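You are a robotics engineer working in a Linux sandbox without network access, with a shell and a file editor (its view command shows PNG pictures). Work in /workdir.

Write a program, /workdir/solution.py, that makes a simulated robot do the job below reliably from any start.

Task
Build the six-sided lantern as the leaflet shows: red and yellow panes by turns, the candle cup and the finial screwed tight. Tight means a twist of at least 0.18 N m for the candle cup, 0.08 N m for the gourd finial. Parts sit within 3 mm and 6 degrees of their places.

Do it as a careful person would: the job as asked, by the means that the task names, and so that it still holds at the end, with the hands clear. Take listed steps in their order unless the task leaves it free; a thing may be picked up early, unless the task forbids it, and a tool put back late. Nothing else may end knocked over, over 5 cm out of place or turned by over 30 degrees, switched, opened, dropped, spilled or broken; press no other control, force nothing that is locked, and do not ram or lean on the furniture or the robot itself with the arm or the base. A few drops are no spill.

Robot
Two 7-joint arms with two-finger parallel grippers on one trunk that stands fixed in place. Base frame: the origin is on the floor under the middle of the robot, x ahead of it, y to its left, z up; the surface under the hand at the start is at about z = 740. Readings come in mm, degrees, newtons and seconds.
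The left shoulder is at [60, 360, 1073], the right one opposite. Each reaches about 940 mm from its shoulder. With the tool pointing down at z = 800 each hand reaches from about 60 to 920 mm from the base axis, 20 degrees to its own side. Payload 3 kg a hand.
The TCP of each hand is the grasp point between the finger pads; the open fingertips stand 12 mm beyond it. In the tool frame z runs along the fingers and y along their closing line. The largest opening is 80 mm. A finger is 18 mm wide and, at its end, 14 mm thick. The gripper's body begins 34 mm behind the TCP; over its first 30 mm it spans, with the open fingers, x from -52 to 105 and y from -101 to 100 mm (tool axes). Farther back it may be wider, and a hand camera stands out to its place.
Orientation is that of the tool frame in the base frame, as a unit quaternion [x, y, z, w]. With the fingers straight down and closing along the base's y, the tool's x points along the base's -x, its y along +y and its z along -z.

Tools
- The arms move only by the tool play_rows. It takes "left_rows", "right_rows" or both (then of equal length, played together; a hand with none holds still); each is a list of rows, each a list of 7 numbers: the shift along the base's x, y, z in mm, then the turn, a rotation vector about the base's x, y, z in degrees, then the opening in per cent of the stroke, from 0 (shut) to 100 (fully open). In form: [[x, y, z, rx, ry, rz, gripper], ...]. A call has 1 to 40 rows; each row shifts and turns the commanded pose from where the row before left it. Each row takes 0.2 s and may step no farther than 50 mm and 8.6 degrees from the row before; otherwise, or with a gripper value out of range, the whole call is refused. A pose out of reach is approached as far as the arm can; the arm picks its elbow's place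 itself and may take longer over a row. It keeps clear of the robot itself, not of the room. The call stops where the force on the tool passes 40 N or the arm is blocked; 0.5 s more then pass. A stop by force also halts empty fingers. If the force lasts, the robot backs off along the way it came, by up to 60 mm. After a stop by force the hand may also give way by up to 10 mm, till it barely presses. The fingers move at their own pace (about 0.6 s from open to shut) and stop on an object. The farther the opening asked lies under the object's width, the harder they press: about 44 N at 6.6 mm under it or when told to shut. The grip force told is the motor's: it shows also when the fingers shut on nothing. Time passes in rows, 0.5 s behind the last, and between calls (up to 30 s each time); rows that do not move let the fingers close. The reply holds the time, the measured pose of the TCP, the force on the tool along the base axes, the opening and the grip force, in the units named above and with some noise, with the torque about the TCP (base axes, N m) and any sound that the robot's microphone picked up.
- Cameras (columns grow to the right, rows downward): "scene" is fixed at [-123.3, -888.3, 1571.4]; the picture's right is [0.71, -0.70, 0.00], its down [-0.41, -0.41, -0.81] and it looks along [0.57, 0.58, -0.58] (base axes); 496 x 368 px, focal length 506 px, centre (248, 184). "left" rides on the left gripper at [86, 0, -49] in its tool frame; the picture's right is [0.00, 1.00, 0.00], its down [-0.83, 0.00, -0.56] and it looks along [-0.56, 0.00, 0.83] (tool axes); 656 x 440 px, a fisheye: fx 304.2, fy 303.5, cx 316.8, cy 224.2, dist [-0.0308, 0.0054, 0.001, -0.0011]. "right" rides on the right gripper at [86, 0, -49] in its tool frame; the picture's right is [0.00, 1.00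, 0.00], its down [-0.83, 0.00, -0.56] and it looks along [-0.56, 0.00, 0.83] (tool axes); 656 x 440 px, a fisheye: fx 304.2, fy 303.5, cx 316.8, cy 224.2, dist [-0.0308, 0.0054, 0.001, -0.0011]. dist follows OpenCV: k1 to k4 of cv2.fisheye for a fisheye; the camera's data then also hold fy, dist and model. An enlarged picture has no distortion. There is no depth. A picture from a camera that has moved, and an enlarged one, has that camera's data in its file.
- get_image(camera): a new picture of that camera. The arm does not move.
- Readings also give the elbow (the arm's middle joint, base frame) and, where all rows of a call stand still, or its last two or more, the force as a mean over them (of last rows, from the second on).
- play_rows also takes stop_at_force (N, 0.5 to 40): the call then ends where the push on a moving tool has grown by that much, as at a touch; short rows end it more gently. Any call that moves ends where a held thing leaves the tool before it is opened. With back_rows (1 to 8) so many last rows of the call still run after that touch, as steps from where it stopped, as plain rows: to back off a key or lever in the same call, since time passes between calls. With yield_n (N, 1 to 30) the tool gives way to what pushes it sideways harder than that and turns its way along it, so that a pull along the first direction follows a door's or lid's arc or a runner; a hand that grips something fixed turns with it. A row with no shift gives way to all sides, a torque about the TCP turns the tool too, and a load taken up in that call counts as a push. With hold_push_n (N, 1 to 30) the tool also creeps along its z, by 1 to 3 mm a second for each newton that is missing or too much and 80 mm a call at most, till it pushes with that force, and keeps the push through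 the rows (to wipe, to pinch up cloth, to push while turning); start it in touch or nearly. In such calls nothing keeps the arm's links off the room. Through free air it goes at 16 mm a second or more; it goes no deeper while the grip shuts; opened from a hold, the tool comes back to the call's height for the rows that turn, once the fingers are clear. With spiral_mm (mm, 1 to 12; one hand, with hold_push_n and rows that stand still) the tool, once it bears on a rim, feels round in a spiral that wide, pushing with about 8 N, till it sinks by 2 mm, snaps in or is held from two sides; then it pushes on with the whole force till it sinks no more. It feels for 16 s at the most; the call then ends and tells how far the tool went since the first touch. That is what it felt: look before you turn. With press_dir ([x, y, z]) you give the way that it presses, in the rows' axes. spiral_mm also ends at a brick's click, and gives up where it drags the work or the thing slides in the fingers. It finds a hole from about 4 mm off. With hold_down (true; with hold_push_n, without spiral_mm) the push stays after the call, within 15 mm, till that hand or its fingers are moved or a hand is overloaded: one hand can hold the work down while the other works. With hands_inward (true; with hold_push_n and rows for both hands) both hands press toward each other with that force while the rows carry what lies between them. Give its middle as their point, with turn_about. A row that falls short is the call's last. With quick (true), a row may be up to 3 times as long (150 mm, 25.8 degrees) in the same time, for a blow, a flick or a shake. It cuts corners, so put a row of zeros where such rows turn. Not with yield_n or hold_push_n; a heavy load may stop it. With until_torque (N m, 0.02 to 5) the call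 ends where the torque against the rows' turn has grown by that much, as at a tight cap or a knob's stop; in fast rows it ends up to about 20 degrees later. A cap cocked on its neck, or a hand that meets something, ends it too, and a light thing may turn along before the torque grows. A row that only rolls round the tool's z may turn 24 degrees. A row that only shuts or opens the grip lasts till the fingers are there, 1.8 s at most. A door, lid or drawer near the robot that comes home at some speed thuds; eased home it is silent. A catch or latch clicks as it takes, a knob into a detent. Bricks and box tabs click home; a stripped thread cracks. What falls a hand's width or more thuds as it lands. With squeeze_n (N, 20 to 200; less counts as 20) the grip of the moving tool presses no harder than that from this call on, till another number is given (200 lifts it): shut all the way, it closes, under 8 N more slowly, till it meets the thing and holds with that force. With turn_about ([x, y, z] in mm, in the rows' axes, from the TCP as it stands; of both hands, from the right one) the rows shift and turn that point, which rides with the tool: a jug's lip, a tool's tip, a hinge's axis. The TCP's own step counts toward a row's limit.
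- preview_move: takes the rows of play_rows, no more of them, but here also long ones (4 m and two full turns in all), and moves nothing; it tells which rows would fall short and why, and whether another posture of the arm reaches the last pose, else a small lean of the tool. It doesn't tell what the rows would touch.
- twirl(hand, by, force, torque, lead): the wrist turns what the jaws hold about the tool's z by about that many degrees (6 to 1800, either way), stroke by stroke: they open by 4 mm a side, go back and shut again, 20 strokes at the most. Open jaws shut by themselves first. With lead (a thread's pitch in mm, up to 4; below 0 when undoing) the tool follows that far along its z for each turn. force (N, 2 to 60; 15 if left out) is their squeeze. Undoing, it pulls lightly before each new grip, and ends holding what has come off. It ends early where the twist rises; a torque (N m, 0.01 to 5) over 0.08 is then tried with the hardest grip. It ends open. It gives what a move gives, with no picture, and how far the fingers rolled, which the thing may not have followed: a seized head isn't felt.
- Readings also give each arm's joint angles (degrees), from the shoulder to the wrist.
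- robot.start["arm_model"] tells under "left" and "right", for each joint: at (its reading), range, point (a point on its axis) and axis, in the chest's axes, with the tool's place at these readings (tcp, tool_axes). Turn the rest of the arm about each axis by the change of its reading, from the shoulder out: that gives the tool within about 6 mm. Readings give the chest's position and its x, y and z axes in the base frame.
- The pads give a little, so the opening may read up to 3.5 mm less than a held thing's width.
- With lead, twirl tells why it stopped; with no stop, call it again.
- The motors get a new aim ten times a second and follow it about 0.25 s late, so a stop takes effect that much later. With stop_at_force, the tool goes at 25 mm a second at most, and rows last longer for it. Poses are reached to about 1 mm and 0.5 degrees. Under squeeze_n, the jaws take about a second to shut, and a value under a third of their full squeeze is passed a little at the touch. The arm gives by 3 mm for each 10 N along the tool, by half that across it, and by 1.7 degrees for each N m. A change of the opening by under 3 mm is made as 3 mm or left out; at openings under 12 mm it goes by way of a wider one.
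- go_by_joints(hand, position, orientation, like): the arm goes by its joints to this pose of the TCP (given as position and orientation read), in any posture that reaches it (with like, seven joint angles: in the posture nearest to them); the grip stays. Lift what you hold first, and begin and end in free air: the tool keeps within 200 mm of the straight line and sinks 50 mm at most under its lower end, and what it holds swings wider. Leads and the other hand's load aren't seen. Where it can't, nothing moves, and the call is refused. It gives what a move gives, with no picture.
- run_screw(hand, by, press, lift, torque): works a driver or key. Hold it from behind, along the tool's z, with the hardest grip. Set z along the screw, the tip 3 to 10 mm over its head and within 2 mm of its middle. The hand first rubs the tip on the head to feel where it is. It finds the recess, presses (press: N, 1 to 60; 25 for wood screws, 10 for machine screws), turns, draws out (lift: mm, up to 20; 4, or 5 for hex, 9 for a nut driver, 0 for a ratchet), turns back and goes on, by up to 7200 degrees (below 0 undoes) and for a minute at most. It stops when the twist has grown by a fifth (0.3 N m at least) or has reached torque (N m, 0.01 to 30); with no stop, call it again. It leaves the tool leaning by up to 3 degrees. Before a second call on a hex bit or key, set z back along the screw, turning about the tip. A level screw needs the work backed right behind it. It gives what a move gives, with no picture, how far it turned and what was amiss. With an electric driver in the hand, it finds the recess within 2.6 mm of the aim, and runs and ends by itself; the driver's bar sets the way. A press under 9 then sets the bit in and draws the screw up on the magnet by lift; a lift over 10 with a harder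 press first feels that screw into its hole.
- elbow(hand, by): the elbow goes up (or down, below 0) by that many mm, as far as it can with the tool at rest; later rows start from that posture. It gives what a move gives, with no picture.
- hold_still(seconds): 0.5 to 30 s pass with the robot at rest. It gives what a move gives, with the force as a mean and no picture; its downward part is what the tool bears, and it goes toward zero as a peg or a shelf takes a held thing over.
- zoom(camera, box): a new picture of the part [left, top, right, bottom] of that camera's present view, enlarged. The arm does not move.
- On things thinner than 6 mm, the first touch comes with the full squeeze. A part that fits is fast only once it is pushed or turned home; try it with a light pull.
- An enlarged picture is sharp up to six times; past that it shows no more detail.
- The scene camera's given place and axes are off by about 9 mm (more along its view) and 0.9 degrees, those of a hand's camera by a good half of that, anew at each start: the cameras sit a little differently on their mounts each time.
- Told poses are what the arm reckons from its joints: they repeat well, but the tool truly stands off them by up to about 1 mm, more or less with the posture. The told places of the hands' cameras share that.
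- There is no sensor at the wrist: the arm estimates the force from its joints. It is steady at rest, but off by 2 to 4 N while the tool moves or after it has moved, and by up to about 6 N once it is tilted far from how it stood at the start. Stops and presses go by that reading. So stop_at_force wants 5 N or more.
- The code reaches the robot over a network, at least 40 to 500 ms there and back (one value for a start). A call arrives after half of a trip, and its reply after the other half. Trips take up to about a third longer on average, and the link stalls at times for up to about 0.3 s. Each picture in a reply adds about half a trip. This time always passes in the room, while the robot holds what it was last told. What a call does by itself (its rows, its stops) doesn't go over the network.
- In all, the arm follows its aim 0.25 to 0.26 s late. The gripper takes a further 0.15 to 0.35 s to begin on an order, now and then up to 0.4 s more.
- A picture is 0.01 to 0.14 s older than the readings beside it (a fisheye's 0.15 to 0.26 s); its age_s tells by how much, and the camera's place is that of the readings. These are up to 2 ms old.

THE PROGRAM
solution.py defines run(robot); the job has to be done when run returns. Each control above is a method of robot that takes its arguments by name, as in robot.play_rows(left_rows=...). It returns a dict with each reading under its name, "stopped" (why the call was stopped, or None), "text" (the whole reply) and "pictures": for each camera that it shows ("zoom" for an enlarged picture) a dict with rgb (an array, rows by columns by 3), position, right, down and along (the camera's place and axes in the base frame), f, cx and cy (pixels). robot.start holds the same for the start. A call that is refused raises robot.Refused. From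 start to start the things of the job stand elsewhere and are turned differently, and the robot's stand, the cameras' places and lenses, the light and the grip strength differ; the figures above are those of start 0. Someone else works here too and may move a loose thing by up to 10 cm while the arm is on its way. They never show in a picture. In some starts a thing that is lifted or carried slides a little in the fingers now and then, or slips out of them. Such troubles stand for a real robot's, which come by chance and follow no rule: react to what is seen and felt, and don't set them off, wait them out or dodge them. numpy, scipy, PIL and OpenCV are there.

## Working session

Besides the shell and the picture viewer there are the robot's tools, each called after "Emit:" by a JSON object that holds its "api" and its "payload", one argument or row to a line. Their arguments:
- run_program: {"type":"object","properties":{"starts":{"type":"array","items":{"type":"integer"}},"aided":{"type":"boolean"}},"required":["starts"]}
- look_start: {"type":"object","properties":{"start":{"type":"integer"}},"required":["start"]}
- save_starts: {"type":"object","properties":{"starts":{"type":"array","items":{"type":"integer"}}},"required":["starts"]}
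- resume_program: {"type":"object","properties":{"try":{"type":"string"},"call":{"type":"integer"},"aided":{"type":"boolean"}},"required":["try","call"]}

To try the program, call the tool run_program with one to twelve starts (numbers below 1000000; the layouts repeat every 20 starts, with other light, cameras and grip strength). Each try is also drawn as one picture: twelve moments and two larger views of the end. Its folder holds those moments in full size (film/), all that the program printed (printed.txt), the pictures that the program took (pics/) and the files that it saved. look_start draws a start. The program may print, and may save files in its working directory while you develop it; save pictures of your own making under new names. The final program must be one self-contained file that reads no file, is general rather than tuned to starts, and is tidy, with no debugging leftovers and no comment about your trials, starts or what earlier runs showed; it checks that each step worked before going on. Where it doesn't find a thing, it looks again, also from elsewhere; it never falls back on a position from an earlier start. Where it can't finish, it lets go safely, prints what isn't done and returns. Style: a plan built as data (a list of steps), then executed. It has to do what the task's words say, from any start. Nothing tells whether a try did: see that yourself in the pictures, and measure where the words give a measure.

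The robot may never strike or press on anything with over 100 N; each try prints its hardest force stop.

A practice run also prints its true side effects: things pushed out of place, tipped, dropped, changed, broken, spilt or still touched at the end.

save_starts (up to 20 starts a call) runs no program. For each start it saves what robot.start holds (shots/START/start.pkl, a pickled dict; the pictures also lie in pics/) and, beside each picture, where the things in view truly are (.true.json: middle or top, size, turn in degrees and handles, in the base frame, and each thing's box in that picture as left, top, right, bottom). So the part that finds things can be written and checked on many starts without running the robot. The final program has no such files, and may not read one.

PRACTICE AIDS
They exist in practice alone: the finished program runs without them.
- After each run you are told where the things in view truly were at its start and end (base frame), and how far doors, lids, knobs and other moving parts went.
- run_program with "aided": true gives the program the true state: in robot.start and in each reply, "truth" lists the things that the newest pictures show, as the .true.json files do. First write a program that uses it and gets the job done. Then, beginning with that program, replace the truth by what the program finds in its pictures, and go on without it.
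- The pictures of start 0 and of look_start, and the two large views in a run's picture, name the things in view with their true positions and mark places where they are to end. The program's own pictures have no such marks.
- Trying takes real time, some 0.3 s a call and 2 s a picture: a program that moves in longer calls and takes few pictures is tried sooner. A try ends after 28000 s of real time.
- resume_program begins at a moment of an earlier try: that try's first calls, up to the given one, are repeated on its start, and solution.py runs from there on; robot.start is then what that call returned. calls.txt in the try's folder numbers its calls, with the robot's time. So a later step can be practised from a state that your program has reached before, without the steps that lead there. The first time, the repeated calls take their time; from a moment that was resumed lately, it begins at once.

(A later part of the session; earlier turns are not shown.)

```bash
cd /workdir && sed -n 331,600p src/h_builder.py; cat src/i_plan.py
```

```text
        """Brings the held part to a seat and feels it home; returns False if this grip cannot do that."""
        arm, part, host = self.arm, self.arm.held, self.world.the(seat.host)
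        for attempt, probe in enumerate(PROBES if part.kind in PANES else PROBES[:1] * 4):
            local = self.line_up(seat)
            if local is None:
                break
            tip, entry = origin(part.local), seat.depth - seat.thread
            aside = turn(z=arm.twist(arm.pose))[:2, :2] @ probe

            def over(height):
                return shift(*aside, height) @ host.pose @ local @ inverse(part.local)

            def height():
                return (inverse(host.pose) @ part.pose)[2, 3] - local[2, 3]

            arm.go(over(entry + 13), over(entry + 5), step=12)
            arm.steer(over(entry + 3.5), tip, tolerance=0.7)
            arm.steer(over(entry + 2), tip)
            touched = arm.feel(shift(z=-height() - 10) @ arm.pose, 7, 2)
            if touched and height() > entry - 2.5 and attempt and part.kind not in PANES:
                arm.play([STILL] * 3, hold_push_n=8, spiral_mm=3, press_dir=[0, 0, -1])
            if touched and height() > -4.5:
                if 1.5 < height() < entry - 2.5 and not seat.thread and seat.host is not HOLDER:
                    arm.feel(shift(z=-height() - 9) @ arm.pose, 20, 1.5)
                if height() < (entry / 2 if seat.host is HOLDER else 2.2):
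                    self.let_go(host.pose @ local, host, seat)
                    return True
            arm.rise(max(entry + 13 - height(), 3))
        return False

    def plan_approach(self, seat):
        """The held part's goal in the host's frame and the way to where it waits; two Nones if out of reach."""
        arm, part, host = self.arm, self.arm.held, self.world.the(seat.host)
        points, boxes = self.world.obstacles(), arm.bulk()
        for local in self.seatings(arm, part, inverse(part.local), arm.opening, seat)[:6]:
            home = host.pose @ local @ inverse(part.local)
            tool = shift(z=seat.depth - seat.thread + 13) @ home
            ways = [(host.pose @ seat.frame)[:3, 1]] if part.kind in PANES else [tool[:3, 1], -tool[:3, 1]]
            waits = [shift(*way * seat.aside * share + UP * lift) @ tool
                     for lift in (0, 30, 60, 120) for share in (1, 0.5) for way in ways]
            waits = [wait for wait in waits if arm.slack(wait) > 5 and clearance(points, wait, boxes) > 11]
            for stations in map(arm.route, waits[:2] + [tool]):
                if arm.reaches(*stations, tool, home):
                    return local, stations
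        return None, None

    def line_up(self, seat):
        """Carries the held part near its seat and measures both; returns its goal in the host's frame, or None."""
        arm, part, host = self.arm, self.arm.held, self.world.the(seat.host)
        for _ in range(4):
            self.located(host)
            local, stations = self.plan_approach(seat)
            if local is None:
                break
            before = host.pose @ local @ inverse(part.local)
            arm.go(*stations)
            measured = self.measure_grip()
            self.check(host)
            after = host.pose @ local @ inverse(part.local)
            if measured and norm(difference(stations[-1], arm.pose)) < 6 and norm(difference(before, after)) < 8:
                return local
        return None

    def hand_over(self):
        """Passes a pane that is held by its edges to the other hand, which takes its top; returns whether it could."""
        giver, taker, part = self.arm, self.partner(self.arm), self.arm.held
        meeting = self.meeting(giver, part, inverse(part.local), giver.opening)
        if meeting is None:
            return False
        if not taker.calibrated:
            self.use(taker)
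        tool, _, grasp = meeting
        self.use(giver).travel(tool)
        self.measure_grip()
        top, self.arm = part.pose @ grasp, taker
        try:
            taker.fingers(part.kind.width + 26)
            taker.travel(top @ shift(z=-60))
            self.grip(top, part.kind.width)
        except Trouble:
            taker.fingers(part.kind.width + 26)
            taker.go(taker.pose @ shift(z=-50))
            self.use(giver)
            raise
        part.put(taker.pose @ inverse(grasp), taker)
        giver.fingers(giver.opening + 14)
        giver.go(giver.pose @ shift(z=-60))
        giver.park()
        return True

    def set_down(self):
        """Leaves the held part where it can be taken anew: a pane in the holder, else on free felt."""
        if not any(self.insert(seat) for seat in self.world.holder_seats(self.arm.held)):
            self.lay_down()

    def lay_down(self):
        arm, part = self.arm, self.arm.held
        tool = self.plan_resting(part)
        arm.travel(shift(z=18) @ tool)
        arm.feel(shift(z=-4) @ tool, 6)
        self.let_go(part.pose)
        part.forget()

    def plan_resting(self, part):
        """A tool pose that lays the held part on free felt, upright if it can right itself from there."""
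        arm, kind, boxes, points = self.arm, part.kind, hand_boxes(self.arm.opening + 10), self.world.obstacles()
        ways = []
        for pitch in range(-46, 47, 4):
            tool = tool_pose((0, 0, 0), 0, pitch)
            tool = resting(kind, tool @ part.local) @ inverse(part.local)
            lean, fall = tilt(tool @ part.local), max(0.5 - headroom(tool, boxes[FINGERS]), 0)
            if headroom(shift(z=fall) @ tool, boxes[BODY]) > 2:
                ways.append((lean if lean <= kind.lean else 110 + abs(lean - 90), shift(z=fall) @ tool))
        tool = min(ways, key=lambda pair: pair[0])[1]
        goals = []
        for spot, twist in itertools.product(self.open_spots(part)[:30], (0, 45, -45, 90, -90)):
            goal = turn(z=arm.middle_yaw(spot) + twist) @ tool
            goal = shift(*(spot - apply(goal @ part.local, kind.middle))[:2]) @ goal
            if arm.slack(goal) > 20 and shaft(points, goal, boxes) > 10:
                goals.append(goal)
        choice = (goal for goal in goals[:20] if part.goal and self.promising(part, goal @ part.local))
        for goal in itertools.chain(choice, goals):
            if arm.reaches(shift(z=60) @ goal, goal):
                return goal
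        raise Trouble(f"there is no room to set the {kind.name} down")

    def next_part(self, kind):
        """The loose part of a kind to take next: one that has strayed from the holder, else the nearest to the base."""
        base = self.located(self.world.the(BASE))
        return min((part for part in self.world.all(kind) if part.seat is None or part.stowed),
                   key=lambda part: -1 if part.host is None else norm(self.located(part).middle - base.middle))

    # The steps of the plan

    def mount(self, seat):
        """Puts a part at its seat; a grip that will not do is changed by the other hand, the holder or the table."""
        for _ in range(6):
            if not self.world.seated(seat) and not self.arm.held:
                self.take(self.next_part(seat.kind), seat)
            if self.world.seated(seat) or self.insert(seat):
                return self.confirm(self.located(self.world.seated(seat)), seat.thread)
            if not self.hand_over():
                self.set_down()
        raise Trouble(f"the {seat.kind.name} cannot be brought to its seat")

    def sweep(self, arm, part):
        """The widest range of yaws through which an arm can turn a seated part, as its first and last yaw."""
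        points, boxes = self.world.obstacles(part), hand_boxes(part.kind.width + 10)
        point = apply(part.host.pose @ part.seat.frame, (0, 0, part.kind.grip + 1))
        yaws = arm.middle_yaw(point) + np.arange(-110, 121, 10)
        free = [arm.slack(tool_pose(point, yaw)) > 0 and clearance(points, tool_pose(point, yaw), boxes[BODY]) > 6
                for yaw in yaws]
        runs = [[yaw for yaw, _ in run] for good, run in itertools.groupby(zip(yaws, free), lambda pair: pair[1]) if good]
        run = max(runs, key=len, default=[0])
        return run[-1], run[0]

    def screw(self, seat):
        """Turns a part down its thread stroke by stroke, pressing on it so that the lantern stays put.

        It is tight when the mean torque with the fingers shut exceeds that with them open by enough.
        """
        if self.world.seated(seat) is None:
            self.mount(seat)
        part = self.located(self.world.seated(seat))
        self.use(max(self.arms, key=lambda arm: np.subtract(*self.sweep(arm, part)) + 60 * (arm is self.arm)))
        arm, width = self.arm, part.kind.width
        first, last = self.sweep(arm, part)
        if first - last < 40:
            raise Trouble(f"there is no room to turn the {part.kind.name}")

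        def grip_pose():
            return tool_pose(apply(part.pose, (0, 0, part.kind.grip + 2.5)), first)

        arm.fingers(width + 12)
        arm.travel(shift(z=40) @ grip_pose() @ turn(z=-16))
        idle = arm.mean_torque()
        self.check(part.host)
        self.grip(grip_pose(), width)
        left = part.local[2, 3] - seat.frame[2, 3]
        while left > -2.5 * seat.pitch:
            stopped = arm.roll(last - first, 8 if left > 1.3 * seat.pitch else 5, hold_push_n=12, until_torque=0.3)
            twist = arm.mean_torque(hold_push_n=12) - idle if stopped or left < -0.5 * seat.pitch else 0.0
            left -= max(first - arm.twist(arm.pose), 20) / 360 * seat.pitch
            part.local = shift(z=max(left, 0)) @ seat.frame
            arm.ease_off()
            arm.fingers(width + 9)
            if twist > seat.twist + 0.06:
                arm.rise(35)
                part.local = seat.frame
                return self.confirm(part)
            if arm.roll(first - arm.twist(arm.pose), 15):
                raise Trouble(f"the hand met something around the {part.kind.name}")
            arm.steer(grip_pose(), tolerance=0.6)
            self.shut(width)
        raise Trouble(f"the {part.kind.name} does not get tight")

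    def square(self, seat):
        """Sets the roof right by its knob, as far as the tightening has turned or shifted it on the panes."""
        roof = self.located(self.world.the(seat.kind))
        for offset, angle in ((1.5, 2), (1.5, 2), (2, 3), (2, 3), (2.5, 4.5)):
            pose = self.measure_seated(roof)
            miss = difference(pose, roof.pose)
            if norm(miss[:2]) < offset and abs(miss[5]) < angle:
                return
            arm = self.arm
            tool = tool_pose(apply(pose, (0, 0, 59)), np.mean(self.sweep(arm, self.world.the(FINIAL))))
            arm.fingers(ROOF.width + 16)
            arm.travel(shift(z=45) @ tool)
            self.grip(tool, ROOF.width)
            arm.play([np.r_[0, 0, 1.5, 0, 0, 0]])
            arm.play([np.r_[miss[:2], 0, 0, 0, miss[5]] / 4] * 4)
            arm.feel(shift(z=-3) @ arm.pose, 6, 1.5)
            arm.ease_off()
            arm.fingers(ROOF.width + 10)
            arm.rise(45)
        raise Trouble("the roof does not sit square on the panes")

    def slot_slack(self, pose):
        """How well the arm that is best at the holder reaches all the slots of a base at this pose."""
        panes = [apply(pane.pose, (0, 0, RED.grip)) for pane in self.world.all(*PANES)]
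        slots = [apply(pose @ turn(z=spin), (0, SLOT_RADIUS + 25, 150)) for spin in range(0, 360, 60)]
        return max(min(arm.slack(tool_pose(point, arm.middle_yaw(point))) + 30 * (index >= 6)
                       for index, point in enumerate(slots + panes)) for arm in self.arms)

    def bring_near(self):
        """Lifts the base by its cup to where one arm reaches both it and the panes, unless it stands so already."""
        world, base, cup = self.world, self.world.the(BASE), self.world.the(CUP)
        if self.arm.held:
            self.set_down()
        if self.slot_slack(self.located(base).pose) > 5:
            return
        arm, start = self.arm, origin(base.pose)

        def merit(pair):
            spot, room = pair
            own = arm.slack(tool_pose(spot + 200 * UP, arm.middle_yaw(spot)))
            return min(self.slot_slack(shift(*spot)), own, 40) * 3 + min(room, 125) - norm(spot - start) / 10

        spots = world.free_spots(76, base, *world.riders(base))
        if not spots:
            raise Trouble("there is no better place for the base")
        spot = max(spots, key=merit)[0]
        yaw = np.mean(self.sweep(arm, cup))
        arm.fingers(CUP.width + 16)
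        arm.travel(tool_pose(apply(cup.pose, (0, 0, CUP.grip + 40)), yaw))
        self.check(base)
        self.grip(tool_pose(apply(cup.pose, (0, 0, CUP.grip)), yaw), CUP.width)
        base.put(base.pose, arm)
        goal = shift(*(spot - origin(base.pose))) @ arm.pose
        arm.travel(shift(z=14) @ goal)
        arm.feel(shift(z=-5) @ goal, 9)
        self.let_go(shift(*origin(base.pose)[:2], TABLE) @ turn(z=bearing(base.pose[:3, 0])))
        self.check(base)

    def recover(self, anew):
        """Gets the hand clear after a trouble; to begin anew, it sets down what it holds."""
        arm = self.arm
        if not arm.held:
            arm.ease_off()
            arm.fingers(min(arm.opening + 10, 79.5))
        arm.feel(shift(z=max(TABLE + 110 - arm.pose[2, 3], 25)) @ arm.pose, 20, 5)
        if arm.held and anew:
            self.set_down()

    def withdraw(self):
        """Leaves the hands empty and away from the work."""
        if self.arm.held:
            self.lay_down()
        self.arm.park()


# ------------------------------------------------------------------ the plan

PAN_SEAT = Seat(PAN, BASE, shift(z=DECK), depth=14)
CUP_SEAT = Seat(CUP, BASE, shift(z=DECK + 2), depth=12, thread=5.8, pitch=1.5, twist=0.18)
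CANDLE_SEAT = Seat(CANDLE, BASE, shift(z=DECK + 20), depth=16)
PANE_SEATS = [Seat(PANES[slot % 2], BASE, turn(z=60 * slot) @ shift(0, SLOT_RADIUS, DECK - TONGUE), TONGUE, aside=30)
              for slot in range(6)]
ROOF_SEAT = Seat(ROOF, BASE, shift(z=128), depth=9, aside=150)
FINIAL_SEAT = Seat(FINIAL, ROOF, shift(z=52), depth=12, thread=6, pitch=1.0, twist=0.08)

PLAN = [
    ("find the parts", Builder.survey),
    ("lay the drip pan over the stud", Builder.mount, PAN_SEAT),
    ("set the candle cup on the stud", Builder.mount, CUP_SEAT),
    ("screw the candle cup tight", Builder.screw, CUP_SEAT),
    ("bring the base within reach of the panes", Builder.bring_near),
    ("stand the candle in the cup", Builder.mount, CANDLE_SEAT),
    *[(f"stand red pane {count} in its slot", Builder.mount, seat) for count, seat in enumerate(PANE_SEATS[0::2], 1)],
    *[(f"stand yellow pane {count} in its slot", Builder.mount, seat) for count, seat in enumerate(PANE_SEATS[1::2], 1)],
    ("set the roof on the panes", Builder.mount, ROOF_SEAT),
    ("set the finial on the roof", Builder.mount, FINIAL_SEAT),
    ("screw the finial tight", Builder.screw, FINIAL_SEAT),
    ("square the roof", Builder.square, ROOF_SEAT),
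    ("take the hands away", Builder.withdraw),
]
ATTEMPTS = 12


def carry_out(builder, name, action, *arguments):
    """Does one step, again after each trouble of whatever sort; returns whether it is done."""
    for attempt in range(ATTEMPTS):
        try:
            if attempt:
                builder.recover(anew=attempt % 2 == 0)
            action(builder, *arguments)
            return True
        except Exception as trouble:
            print(f"{name}: {trouble}")
    return False


def run(robot):
    builder = Builder(robot)
    for index, step in enumerate(PLAN):
        if not carry_out(builder, *step):
            carry_out(builder, *PLAN[-1])
            print("Not done: " + "; ".join(name for name, *_ in PLAN[index:-1]))
            return
    print("The lantern is built.")
```

```bash
cd /workdir && cat /tmp/t12.py; cat dev/recog.py; cat dev/offline.py; cat dev/layer.py; cat dev/drops.py; cat dev/sub.py; cat dev/story.sh; cat dev/brief.sh; ls runs | tail -20
```

```text
exec(open('/workdir/dev/recog.py').read())
import multiprocessing as mp
def cases():
    for d in sorted(glob.glob('/workdir/runs/027*')):
        L=open(d+'/log.txt').read().split('\n'); seen=[]
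        for i,l in enumerate(L):
            if 'recognise' in l and 'pane True' in l:
                n=int(l.split()[0]); m=[x for x in L[i:i+4] if 'true [' in x and int(x.split()[0])==n]
                if m:
                    t=eval(re.search(r'true (\[[^]]*\])',m[0])[1])
                    if all(norm(np.subtract(t,s))>30 for s in seen): seen.append(t); yield os.path.basename(d),n,t
    yield '027_start124',469,[543,-22,785]
def job(a):
    global BAL
    run,n,t=a; w,th,views,spot=setup(run,n); out='%s %d z%d'%(run[-3:],n,t[2])
    for BAL in (False,True):
        out+=' |'
        for _ in range(2):
            f=recognise(th,spot,views,w,True); out+=' %.2f (%.0f; %4.0f)'%(f.support,norm(apply(f.pose,th.kind.middle)-t),bearing(f.pose[:3,2]))
    return out
with mp.Pool(2) as P: print(*P.map(job,list(cases()),1),sep='\n')
exec(open('/workdir/dev/offline.py').read().replace("if __name__=='__main__':","if 0:"))
def setup(run,n,side=None):
    run='/workdir/runs/'+run; z=pictures(run); ks=[k for k in sorted(z) if k<=n][-2:]
    sts=sorted(glob.glob(run+'/state_*_c*.pkl'),key=lambda f:int(f.split('_c')[-1][:-4])); f=[s for s in sts if int(s.split('_c')[-1][:-4])<=n][-1]
    st=pickle.load(open(f,'rb')); w=world(st); a=st['arms'][st['arm']=='left']
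    views=[]
    for k in ks:
        p=load(z[k]); views.append(View(p,told(p)@inverse(LENS),a[0],finger_shapes(20),a[2]))
    thing=next(t for t in w.things if t.pose is None and t.host is None)
    spot=[l for l in open(run+'/log.txt') if '>examine' in l and int(l.split()[0])<n][-1].split('[')[1].split(']')[0]
    return w,thing,views,np.array([float(x) for x in spot.split()])
exec(open("/workdir/dev/falsepos.py").read().split("\nif __name__")[0])
class FakeArm(Arm):
    def __init__(s,side,world):
        s.side,s.world=side,world; s.sign=1 if side=='left' else -1; s.shoulder=np.array([60,360*s.sign,1073.]); s.calibrated=True; s.mount=LENS.copy()
        s.readings={side+'_position':[380,520*s.sign,1120],side+'_orientation':[0,1,0,0],side+'_grip_width':20}
    def reaches(s,*a): return True
    def park(s): pass
def builder(path):
    st=pickle.load(open(path,'rb')); b=Builder.__new__(Builder); b.world=world(st); b.arms=[FakeArm(s,b.world) for s in ('right','left')]; b.arm=b.arms[st['arm']=='left']; return b
def lose(b,xy,pose):
    p=min(b.world.all(*PANES),key=lambda t:norm(t.middle[:2]-xy)); p.put(pose); p.goal=next(s for s in PANE_SEATS if s.kind is p.kind and not b.world.seated(s)); return p
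if __name__=='__main__':
  for path,xy,pose in (('025_start103/state_06',(698,22),shift(600.9,17.5,743.3)@turn(z=169.9)@turn(x=90)),('025_start106/state_09',(556,-4),shift(604.8,-12.3,771.1)@turn(z=-76.2)@turn(x=-104.2)),('025_start108/state_08',(653,257),shift(632.3,157.5,785)@turn(z=80)@turn(y=90)),('025_start105/state_13',None,None)):
    b=builder('/workdir/runs/'+path+'.pkl'); t0=time.time()
    if xy: p=lose(b,xy,pose)
    else: p=b.world.the(FINIAL); p.goal=FINIAL_SEAT
    print(path,p.kind.name,p.middle,b.plan_grasp(p) is not None,'%.1f s'%(time.time()-t0))
    try:
        tool,way=b.plan_tow(p,hand_boxes(0 if xy else 54)); print('  ',b.arm.side,origin(tool),tool[:3,2],b.arm.twist(tool),way,'%.1f s'%(time.time()-t0),b.promising(p,shift(*way)@p.pose))
    except Trouble as e: print(e)
def topdown(b,extra=()):
    w=b.world; img=np.zeros((*GRID.shape[:2],3),'u1'); img[w.table]=(60,100,60); img[w.table&~w.seen]=(40,60,40); img[w.clutter]=(200,100,200)
    for t in w.standing(): img[covered(t.hull)]={'holder':(120,170,210),'red pane':(0,0,255),'yellow pane':(0,220,220),'leaflet':(220,220,220),'base':(40,40,120),'roof':(80,40,120)}.get(t.kind.name,(0,160,255))
    for P,c in extra: img[covered(P)]=c
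    return cv2.resize(img[::-1,::-1][60:,40:300],None,fx=2,fy=2,interpolation=0)


# ================= development layer
import time as _time, pickle as _pickle, traceback as _tb
np.set_printoptions(precision=1, suppress=True, linewidth=200)
_D = dict(t=0, n=0, truth=[], fits=[], depth=0, log=None, job=None, pic=0)
def _log(*a):
    if _D['log'] is None: _D['log'] = open('log.txt', 'w')
    print('%4d %6.1f' % (_D['n'], _D['t']), ' ' * _D['depth'], *a, file=_D['log']); _D['log'].flush()
def _ps(p): return 'None' if p is None else '%s tilt %.1f yaw %.1f' % (origin(p), tilt(p), bearing(p[:3, 0]))
def _truth(thing):
    key = {'red pane': 'red', 'yellow pane': 'yellow', 'candle': 'battery'}.get(thing.kind.name, thing.kind.name)
    c = [t for t in _D['truth'] if key in t['name']]
    if not c or thing.pose is None: return ''
    m = apply(thing.pose, thing.kind.middle); t = min(c, key=lambda t: norm(m - t['centre']))
    return ' | err %s true %s tilt %s yaw %s' % (m - t['centre'], t['centre'], t.get('tilt'), t.get('yaw'))
_call = Arm.call
def _call2(self, control, **k):
    r = _call(self, control, **k); _D['n'] += 1; _D['t'] = r.get('t', _D['t'])
    if r.get('pictures') and 'truth' in r: _D['truth'] = r['truth']
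    if control == 'play_rows':
        o = {a: b for a, b in k.items() if not a.endswith('_rows')}
        snd = [l for l in r['text'].split('\n') if 'sound' in l.lower() or 'heard' in l.lower()]
        if snd or not _D.get('quiet') and (r['stopped'] or o):
            _log('  play', len(k[self.side + '_rows']), o, '->', (r['stopped'] or '').replace('stopped in ','').replace('the force on the tool','force').replace(' hand): the','').replace(' hand):','')[:44], origin(self.pose), 'yaw %.0f' % self.twist(self.pose), 'F', self.read('wrist_force'), 'T', self.read('torque'), 'w', self.opening, *snd)
    if control == 'preview_move' and 'every row is in reach' not in r['text']: _log('  preview', r['text'][:200].replace('\n', ' '))
    return r
Arm.call = _call2
_fit_state = fit_state
def fit_state(shape, views, place, *a, **k):
    f = _fit_state(shape, views, place, *a, **k); _D['fits'].append((f, shape, views, place)); return f
def _overlay(tag, item):
    f, shape, views, place = item; ims = []
    for v, F in zip(views, place(f.state)):
        img = (255 * (v.rgb[:, :, ::-1] / 255.) ** .7).astype('u1').copy()
        try:
            e, s = visible_marks(v, shape, F, v.hand(), 500, "grip" in tag); P = shape.corners[e[:, 0]] * (1 - s) + shape.corners[e[:, 1]] * s
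            for u in np.rint(v.project(apply(F, P))).astype(int): img[u[1], u[0]] = (0, 255, 255)
        except Exception: pass
        ims.append(img)
    H = max(i.shape[0] for i in ims)
    cv2.imwrite('o%04d_%s.jpg' % (_D['n'], tag.replace(' ', '_')), np.hstack([np.pad(i, ((0, H - i.shape[0]), (0, 0), (0, 0))) for i in ims[:3]]))
def _wrap(cls, name, after=None, overlay=False):
    f = getattr(cls, name)
    def g(self, *a, **k):
        desc = ' '.join(x.kind.name if isinstance(x, (Thing, Seat)) else x.side if isinstance(x, Arm) else str(np.round(x)) if isinstance(x, np.ndarray) and x.ndim == 1 else '' for x in a)
        _log('>' + name, desc); _D['depth'] += 1; n0 = len(_D['fits']); c0 = _time.process_time(); r = None
        try:
            r = f(self, *a, **k); return r
        except Trouble as e:
            if not hasattr(e, 'told'): _log('!!', name, e); e.told = 1
            raise
        except Exception as e:
            if not hasattr(e, 'told'): _log('!! CRASH', _tb.format_exc()); e.told = 1
            raise
        finally:
            fits = _D['fits'][n0:]
            if overlay and fits:
                own = [x for x in fits if x[2] is fits[0][2] or x[2][0] is fits[0][2][0]]
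                best = own[-1] if name == 'confirm' else max(own, key=lambda x: x[0].support)
                _log('fits', ['%.2f' % x[0].support for x in own][:14], 'state', best[0].state); _overlay(name + '_' + desc[:12].strip('[ '), best)
            if after:
                try: after(self, r, *a)
                except Exception as e: _log('after?', repr(e))
            if _time.process_time() - c0 > 8 and (overlay or name.startswith('plan')): _log('cpu %.0f' % (_time.process_time() - c0))
            _D['depth'] -= 1
            if _D['depth'] == 0: del _D['fits'][:]
    setattr(cls, name, g)
def _show(self, r, thing, *a): _log('=', thing.kind.name, _ps(thing.pose), _truth(thing))
def _all(self, r, *a):
    for t in self.world.things: _log('=', t.kind.name, _ps(t.pose), _truth(t))
    cv2.imwrite('map.png', (self.world.table * 80 + self.world.clutter * 120 + np.any([covered(t.hull) for t in self.world.standing()], 0) * 50).astype('u1')[::-1, ::-1])
def _grip(self, r):
    p = self.arm.held
    if p: _log('= in hand', origin(inverse(p.local)), difference(np.eye(4), p.local @ turn(y=180))[3:], 'pose', _ps(p.pose), _truth(p))
def _gr(self, g, *a):
    if g: _log('= grasp', g.arm.side, 'tool', origin(g.tool), 'z', g.tool[:3, 2].round(2).tolist(), 'yaw %.0f' % g.arm.twist(g.tool), 'in part', origin(g.frame), 'w', g.width, g.opening, 'merit %.0f' % g.merit)
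for _n in ('mount', 'square', 'screw', 'bring_near', 'take', 'insert', 'set_down', 'recover', 'line_up', 'grip', 'tow', 'lay_down', 'hand_over'): _wrap(Builder, _n)
_wrap(Builder, 'plan_tow', lambda s, r, *a: r and _log('= tow', s.arm.side, origin(r[0]), 'z', r[0][:3, 2].round(2).tolist(), 'yaw %.0f' % s.arm.twist(r[0]), 'way', r[1]))
_wrap(Builder, 'plan_grasp', _gr); _wrap(Builder, 'plan_resting')
_wrap(Lookout, 'survey', _all); _wrap(Lookout, 'search', _show); _wrap(Lookout, 'check', _show, True); _wrap(Lookout, 'confirm', _show, True)
def _ms(self, r, part):
    t = Thing(part.kind, r); _log('= seated', _ps(r), 'miss', difference(r, part.pose), _truth(t)); _show(self, r, part.host)
_wrap(Lookout, 'measure_seated', _ms, True)
_wrap(Lookout, 'measure_grip', _grip, True); _wrap(Lookout, 'calibrate', None, True); _wrap(Lookout, 'examine', None, True)
_mt = Arm.mean_torque
def _mt2(self, **k):
    _D['quiet'] = 1; r = _mt(self, **k); _D['quiet'] = 0; _log('mean torque %.2f' % r, origin(self.pose), 'yaw %.0f' % self.twist(self.pose)); return r
Arm.mean_torque = _mt2
_recognise = recognise
def recognise(thing, point, views, world, anyhow=False):
    f = _recognise(thing, point, views, world, anyhow); _log('recognise', thing.kind.name, anyhow, '%.2f' % f.support, _ps(f.pose)); return f
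PLAN = [(n, getattr(Builder, a.__name__), *r) for n, a, *r in PLAN]
def _save(builder, tag):
    w = builder.world; ix = lambda h: None if h is None else h.side if isinstance(h, Arm) else w.things.index(h)
    S = [x[2] for x in PLAN if len(x) > 2]
    st = dict(things=[(t.kind.name, t.local, ix(t.host), S.index(t.seat) if t.seat in S else None, t.last_pose) for t in w.things], maps=(w.table, w.clutter, w.seen),
              arms=[(a.mount, a.calibrated, a.felt, a.asked) for a in builder.arms], arm=builder.arm.side, n=_D['n'])
    _pickle.dump(st, open('state_%s.pkl' % tag, 'wb'))
def _restore(builder, path):
    st = _pickle.load(open(path, 'rb')); w = builder.world; S = [x[2] for x in PLAN if len(x) > 2]
    K = {k.name: k for k in (BASE, HOLDER, LEAFLET, ROOF, RED, YELLOW, PAN, CUP, CANDLE, FINIAL)}; A = {a.side: a for a in builder.arms}
    w.things = [Thing(K[t[0]], t[1]) for t in st['things']]
    for t, (_, _, h, s, l) in zip(w.things, st['things']):
        t.host = None if h is None else A[h] if isinstance(h, str) else w.things[h]; t.seat = None if s is None else S[s]; t.last_pose = l
    w.table, w.clutter, w.seen = st['maps']
    for a, x in zip(builder.arms, st['arms']): a.mount, a.calibrated, a.felt, a.asked = x
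    builder.arm = A[st['arm']]; _D['n'] = st['n']
_search = Lookout.search
def _search2(self, thing):
    if _D.get('step'): thing.forget(); _save(self, '%02d_c%d' % (_D['step'], _D['n']))
    return _search(self, thing)
Lookout.search = _search2
_carry_out = carry_out
def carry_out(builder, name, action, *arguments):
    i = [s[0] for s in PLAN].index(name)
    if i < _FROM: return True
    if i == _FROM and _STATE: _restore(builder, _STATE)
    if i > _UNTIL: return True
    _log('#### step', i, name); _save(builder, '%02d' % i)
    _D['step'] = i
    if i == _FROM and _STATE and '_hook' in globals(): _hook(builder)
    try: return _carry_out(builder, name, action, *arguments)
    except Exception:
        _log(_tb.format_exc()); raise
_run = run
def run(robot):
    if _STATE:
        r = robot.hold_still(seconds=.5); robot.start.update({k: v for k, v in r.items() if k != 'pictures'})
        robot.start['pictures'] = {s: robot.get_image(camera=s)['pictures'][s] for s in HANDS}; robot.start.setdefault('chest position', [0, 0, 1073])
    _run(robot); _log('end cpu %.0f' % _time.process_time())

# development only: lets parts fall on purpose to practise the recovery
_DR = np.random.default_rng(int(_time.time()) % 100000)
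_play = Arm.play
def _play2(self, steps, **options):
    part = self.held; way = np.cumsum([norm(s[:3]) for s in steps]) if len(steps) else [0]
    left = _DROPS.get(_D.get('step'), 0)
    if part and left and not options and way[-1] > 70 and _DR.random() < 0.9:
        _DROPS[_D['step']] -= 1
        k = int(np.searchsorted(way, _DR.uniform(0.1, 0.95) * min(way[-1], 260)))
        k = max(k - 1, 0); rows = self.rows(list(steps[:k + 3])[:38]); key = self.side + '_rows'
        for r in rows[key][k:]: r[6] = min((self.opening + 16) / .8, 100)
        self.call('play_rows', **rows); self.asked = 0
        self.call('play_rows', **self.rows([np.r_[0, 0, 20., 0, 0, 0], STILL]))
        _log('~~ drop', part.kind.name, 'row', k, 'of', len(steps), origin(part.pose))
        part.forget(); raise Trouble('the %s was dropped' % part.kind.name)
    return _play(self, steps, **options)
Arm.play = _play2
def sub(p,*pairs):
    p='/workdir/'+p; s=open(p).read()
    for a,b in pairs:
        assert a in s,(p,a)
        s=s.replace(a,b)
    open(p,'w').write(s)
def cut(p,a,b,new):
    p='/workdir/'+p; s=open(p).read(); i=s.index(a); j=s.index(b,i) if b else len(s); open(p,'w').write(s[:i]+new+s[j:])
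#!/bin/bash
# story.sh run [from to] : only the events of recoveries
awk -v a=${2:-0} -v b=${3:-99999} '$1>=a && $1<=b' /workdir/runs/$1*/log.txt | awk '/####/{on=0} /~~|slipped/{on=1} on && (/~~|!!|= tow|= grasp|>hand_over|>lay_down|>set_down|recognise/ || /^ *[0-9]+ +[0-9.]+ {1,8}= (red|yellow) pane/)' | sed 's/  */ /g; s/^ //; s/^\([0-9]*\) [0-9.]* /\1 /; s/\.[0-9]\([] ,]\)/\1/g' | grep -v "was dropped" | cut -c1-${W:-130}
#!/bin/bash
# brief.sh run : troubles and attempts per start
cd /workdir
python dev/ins.py $1 | sed 's/[a-z]*:1\b//g; s/  */ /g' > /tmp/ins.txt
for d in runs/$1*; do echo "== $(grep ${d: -11} /tmp/ins.txt | cut -c1-150) | $(tail -1 $d/log.txt | cut -c1-30)"; grep -E '!!' $d/log.txt | sed 's/  */ /g' | cut -c1-120 | head -${N:-8}; done
023_start57
023_start59
024_start53
025_start100
025_start101
025_start102
025_start103
025_start104
025_start105
025_start106
025_start107
025_start108
025_start110
025_start114
025_start118
026_start103
027_start121
027_start122
027_start124
027_start125
```

```bash
cd /workdir && cat /tmp/t8.py; echo ------; cat /tmp/t10.py; echo -----; cat dev/mc.py; dev/story.sh 027_start121 | tail -30
```

```text
exec(open('/workdir/dev/offline.py').read().replace("if __name__=='__main__':","if 0:"))
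runs=sorted(glob.glob('/workdir/runs/02[35]*'))
def case(seed):
    run=runs[seed//1000]; k=seed%1000//10; R=np.random.default_rng(seed); b=builder('%s/state_%02d.pkl'%(run,k)); seat=PLAN[k][2]; w=b.world
    p=b.next_part(seat.kind); p.goal=seat; A=p.middle; B=w.the(BASE).middle
    for _ in range(300):
        c=A+(B-A)*R.uniform(0,1)+R.normal(0,45,3); pose=resting(p.kind,shift(*c)@turn(z=R.uniform(0,360))@turn(x=90)@shift(*-p.kind.middle)); p.put(pose)
        cov=covered(p.hull)
        if w.table[cov].all() and not w.clutter[cov].any() and not any((covered(t.hull)&cov).any() for t in w.standing(p) if not t.stowed): break
    return b,p
if __name__=='__main__':
  ims=[]
  for seed in map(int,sys.argv[1:]):
    b,p=case(seed); w=b.world; ex=[(p.hull,(255,128,0))]+[(around(s,4),(0,0,0)) for s in b.open_spots(p,40) if norm(s-p.middle)<300]
    im=topdown(b,ex)[:300]; cv2.putText(im,str(seed),(400,280),0,.7,(255,255,255)); ims.append(im)
    points=w.obstacles(p); out=[]
    for seat in w.holder_seats(p):
        best=[]
        for h in (105,85,60,30):
          r=[]
          for skew in (45,60):
            for spin in (90,270):
                frame=tool_pose((0,0,h),spin,skew); frame=frame@shift(z=-13/np.sin(np.radians(skew)))
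                tool=w.the(HOLDER).pose@seat.frame@frame
                r.append('%.0f/%.0f/%.0f'%(min(clearance(points,tool,hand_boxes(58)),shaft(points,tool,hand_boxes(50))),headroom(tool,hand_boxes(58)),max(a.slack(tool) for a in b.arms)))
          best.append('%d: %s'%(h,' '.join(r)))
        out.append('%s %s'%(origin(seat.frame)[:2],' | '.join(best)))
    if len(out)==1: print(seed,*out)
  show(ims,3)
------
exec(open('/tmp/t8.py').read().split("\nif __name__")[0])
LAST=[0]
exec(open('/workdir/src/h_builder.py').read().replace('for _, tool, stroke, _ in itertools','for _, tool, stroke, LAST[0] in itertools'))
ims=[]
def cases():
    for path,xy,pose in (('025_start103/state_06',(698,22),shift(600.9,17.5,743.3)@turn(z=169.9)@turn(x=90)),('025_start106/state_09',(556,-4),shift(604.8,-12.3,771.1)@turn(z=-76.2)@turn(x=-104.2)),('025_start108/state_08',(653,257),shift(632.3,157.5,785)@turn(z=80)@turn(y=90))):
        b=builder('/workdir/runs/'+path+'.pkl'); yield b,lose(b,xy,pose)
    for seed in (6070,13070,13080,14080,16060,17070): yield case(seed)
for b,p in cases():
    t0=time.time(); ex=[(p.hull,(255,128,0))]
    try:
        tool,way=b.plan_tow(p,hand_boxes(0)); ex+=[(apply(LAST[0],p.kind.hull),(255,255,0)),(np.vstack([around(origin(tool),3),around(origin(tool)+way,3)]),(0,0,0))]
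        print(b.arm.side,origin(tool).round(),tool[:3,2].round(2),round(b.arm.twist(tool)),way.round(),'%.1f s'%(time.time()-t0),b.promising(p,LAST[0]))
    except Trouble as e: print(e)
    ims.append(topdown(b,ex)[:300])
show(ims,3)
-----
exec(open('/workdir/dev/offline.py').read().replace("if __name__=='__main__':","if 0:"))
import multiprocessing as mp
LAST=[0]
exec(open('/workdir/src/h_builder.py').read().replace('for _, tool, stroke, _ in itertools','for _, tool, stroke, LAST[0] in itertools'))
def job(a):
    run,k,seed=a; R=np.random.default_rng(seed); b=builder('%s/state_%02d.pkl'%(run,k)); seat=PLAN[k][2]; w=b.world
    p=b.next_part(seat.kind); p.goal=seat; A=p.middle; B=w.the(BASE).middle; t0=time.process_time()
    for _ in range(300):
        c=A+(B-A)*R.uniform(0,1)+R.normal(0,45,3); pose=resting(p.kind,shift(*c)@turn(z=R.uniform(0,360))@turn(x=90)@shift(*-p.kind.middle)); p.put(pose)
        cov=covered(p.hull)
        if w.table[cov].all() and not w.clutter[cov].any() and not any((covered(t.hull)&cov).any() for t in w.standing(p) if not t.stowed): break
    else: return run[-8:],k,'skip'
    out=[]
    for _ in range(5):
        if any(b.onward(p)): out.append('on'); break
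        g=b.plan_grasp(p)
        try:
            if g:
                arm=g.arm; T=g.tool; arm.readings.update({arm.side+'_position':list(origin(T)),arm.side+'_orientation':list(Rotation.from_matrix(T[:3,:3]).as_quat()),arm.side+'_grip_width':g.width})
                p.put(p.pose,arm); goal=b.plan_resting(p); p.put(flattened(p.kind,goal@p.local)); out.append('lay')
            else:
                tool,way=b.plan_tow(p,hand_boxes(0)); p.put(flattened(p.kind,LAST[0])); out.append('tow')
        except Trouble as e: out.append('FAIL '+str(e)[:20]); break
    return run[-8:],k,' '.join(out),seed,round(time.process_time()-t0)
runs=sorted(glob.glob('/workdir/runs/02[35]*'))
jobs=[(r,k,s+10*k+1000*i) for i,r in enumerate(runs) for k in (6,7,8,9,11) for s in range(int(sys.argv[1])) if os.path.exists('%s/state_%02d.pkl'%(r,k))]
import collections
with mp.Pool() as P: res=P.map(job,jobs,1)
print(collections.Counter(r[2] for r in res))
for r in res:
    if not r[2].endswith('on') and r[2]!='skip': print(r)
print(max(r[-1] for r in res if r[2]!='skip'))
341 = red pane [580 68 748] tilt 84 yaw -0 | err [-0 0 -2] true [583, 127, 756] tilt 84 yaw -1.0
341 !! plan_tow there is no way to take the red pane
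353 recognise red pane False 0.57 [587 203. 742] tilt 90 yaw -3.6
353 recognise red pane True 0.79 [580 68 748] tilt 84 yaw 179.3
353 = red pane [580 68 748] tilt 84 yaw 179 | err [ 0. 1. -2.] true [583, 127, 756] tilt 84 yaw -1.0
353 !! plan_tow there is no way to take the red pane
365 recognise red pane False 0.65 [579 69 745] tilt 90 yaw 177.6
365 recognise red pane True 0.81 [580 68 748] tilt 84 yaw -0.6
365 = red pane [580 68 748] tilt 84 yaw -0 | err [-0 0 -1] true [583, 127, 756] tilt 84 yaw -1.0
365 !! plan_tow there is no way to take the red pane
377 recognise red pane False 0.55 [587. 202 743. ] tilt 90 yaw -3.5
377 recognise red pane True 0.78 [580 69. 748] tilt 84 yaw 179.3
377 = red pane [580 69. 748] tilt 84 yaw 179 | err [ 0. 1 -2] true [583, 127, 756] tilt 84 yaw -1.0
377 !! plan_tow there is no way to take the red pane
389 recognise red pane False 0.61 [584 202 743] tilt 90 yaw -2.5
389 recognise red pane True 0.76 [579 68 748] tilt 85 yaw 179.3
389 = red pane [579 68 748] tilt 85 yaw 179 | err [-0 0 -2] true [583, 127, 756] tilt 84 yaw -1.0
389 !! plan_tow there is no way to take the red pane
401 recognise red pane False 0.56 [586 202 743] tilt 90 yaw -3.6
401 recognise red pane True 0.78 [579 68 748] tilt 84 yaw 179.4
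401 = red pane [579 68 748] tilt 84 yaw 179 | err [-0 0 -1] true [583, 127, 756] tilt 84 yaw -1.0
401 !! plan_tow there is no way to take the red pane
413 recognise red pane False 0.65 [579 68 744. ] tilt 90 yaw 177.6
413 recognise red pane True 0.87 [580. 68 748. ] tilt 84 yaw 179.3
413 = red pane [580. 68 748. ] tilt 84 yaw 179 | err [-0 0 -2] true [583, 127, 756] tilt 84 yaw -1.0
413 !! plan_tow there is no way to take the red pane
425 recognise red pane False 0.57 [586 202 743] tilt 90 yaw -3.6
425 recognise red pane True 0.80 [580. 68 748] tilt 84 yaw 179.4
425 = red pane [580. 68 748] tilt 84 yaw 179 | err [-0 0 -1] true [583, 127, 756] tilt 84 yaw -1.0
425 !! plan_tow there is no way to take the red pane
```

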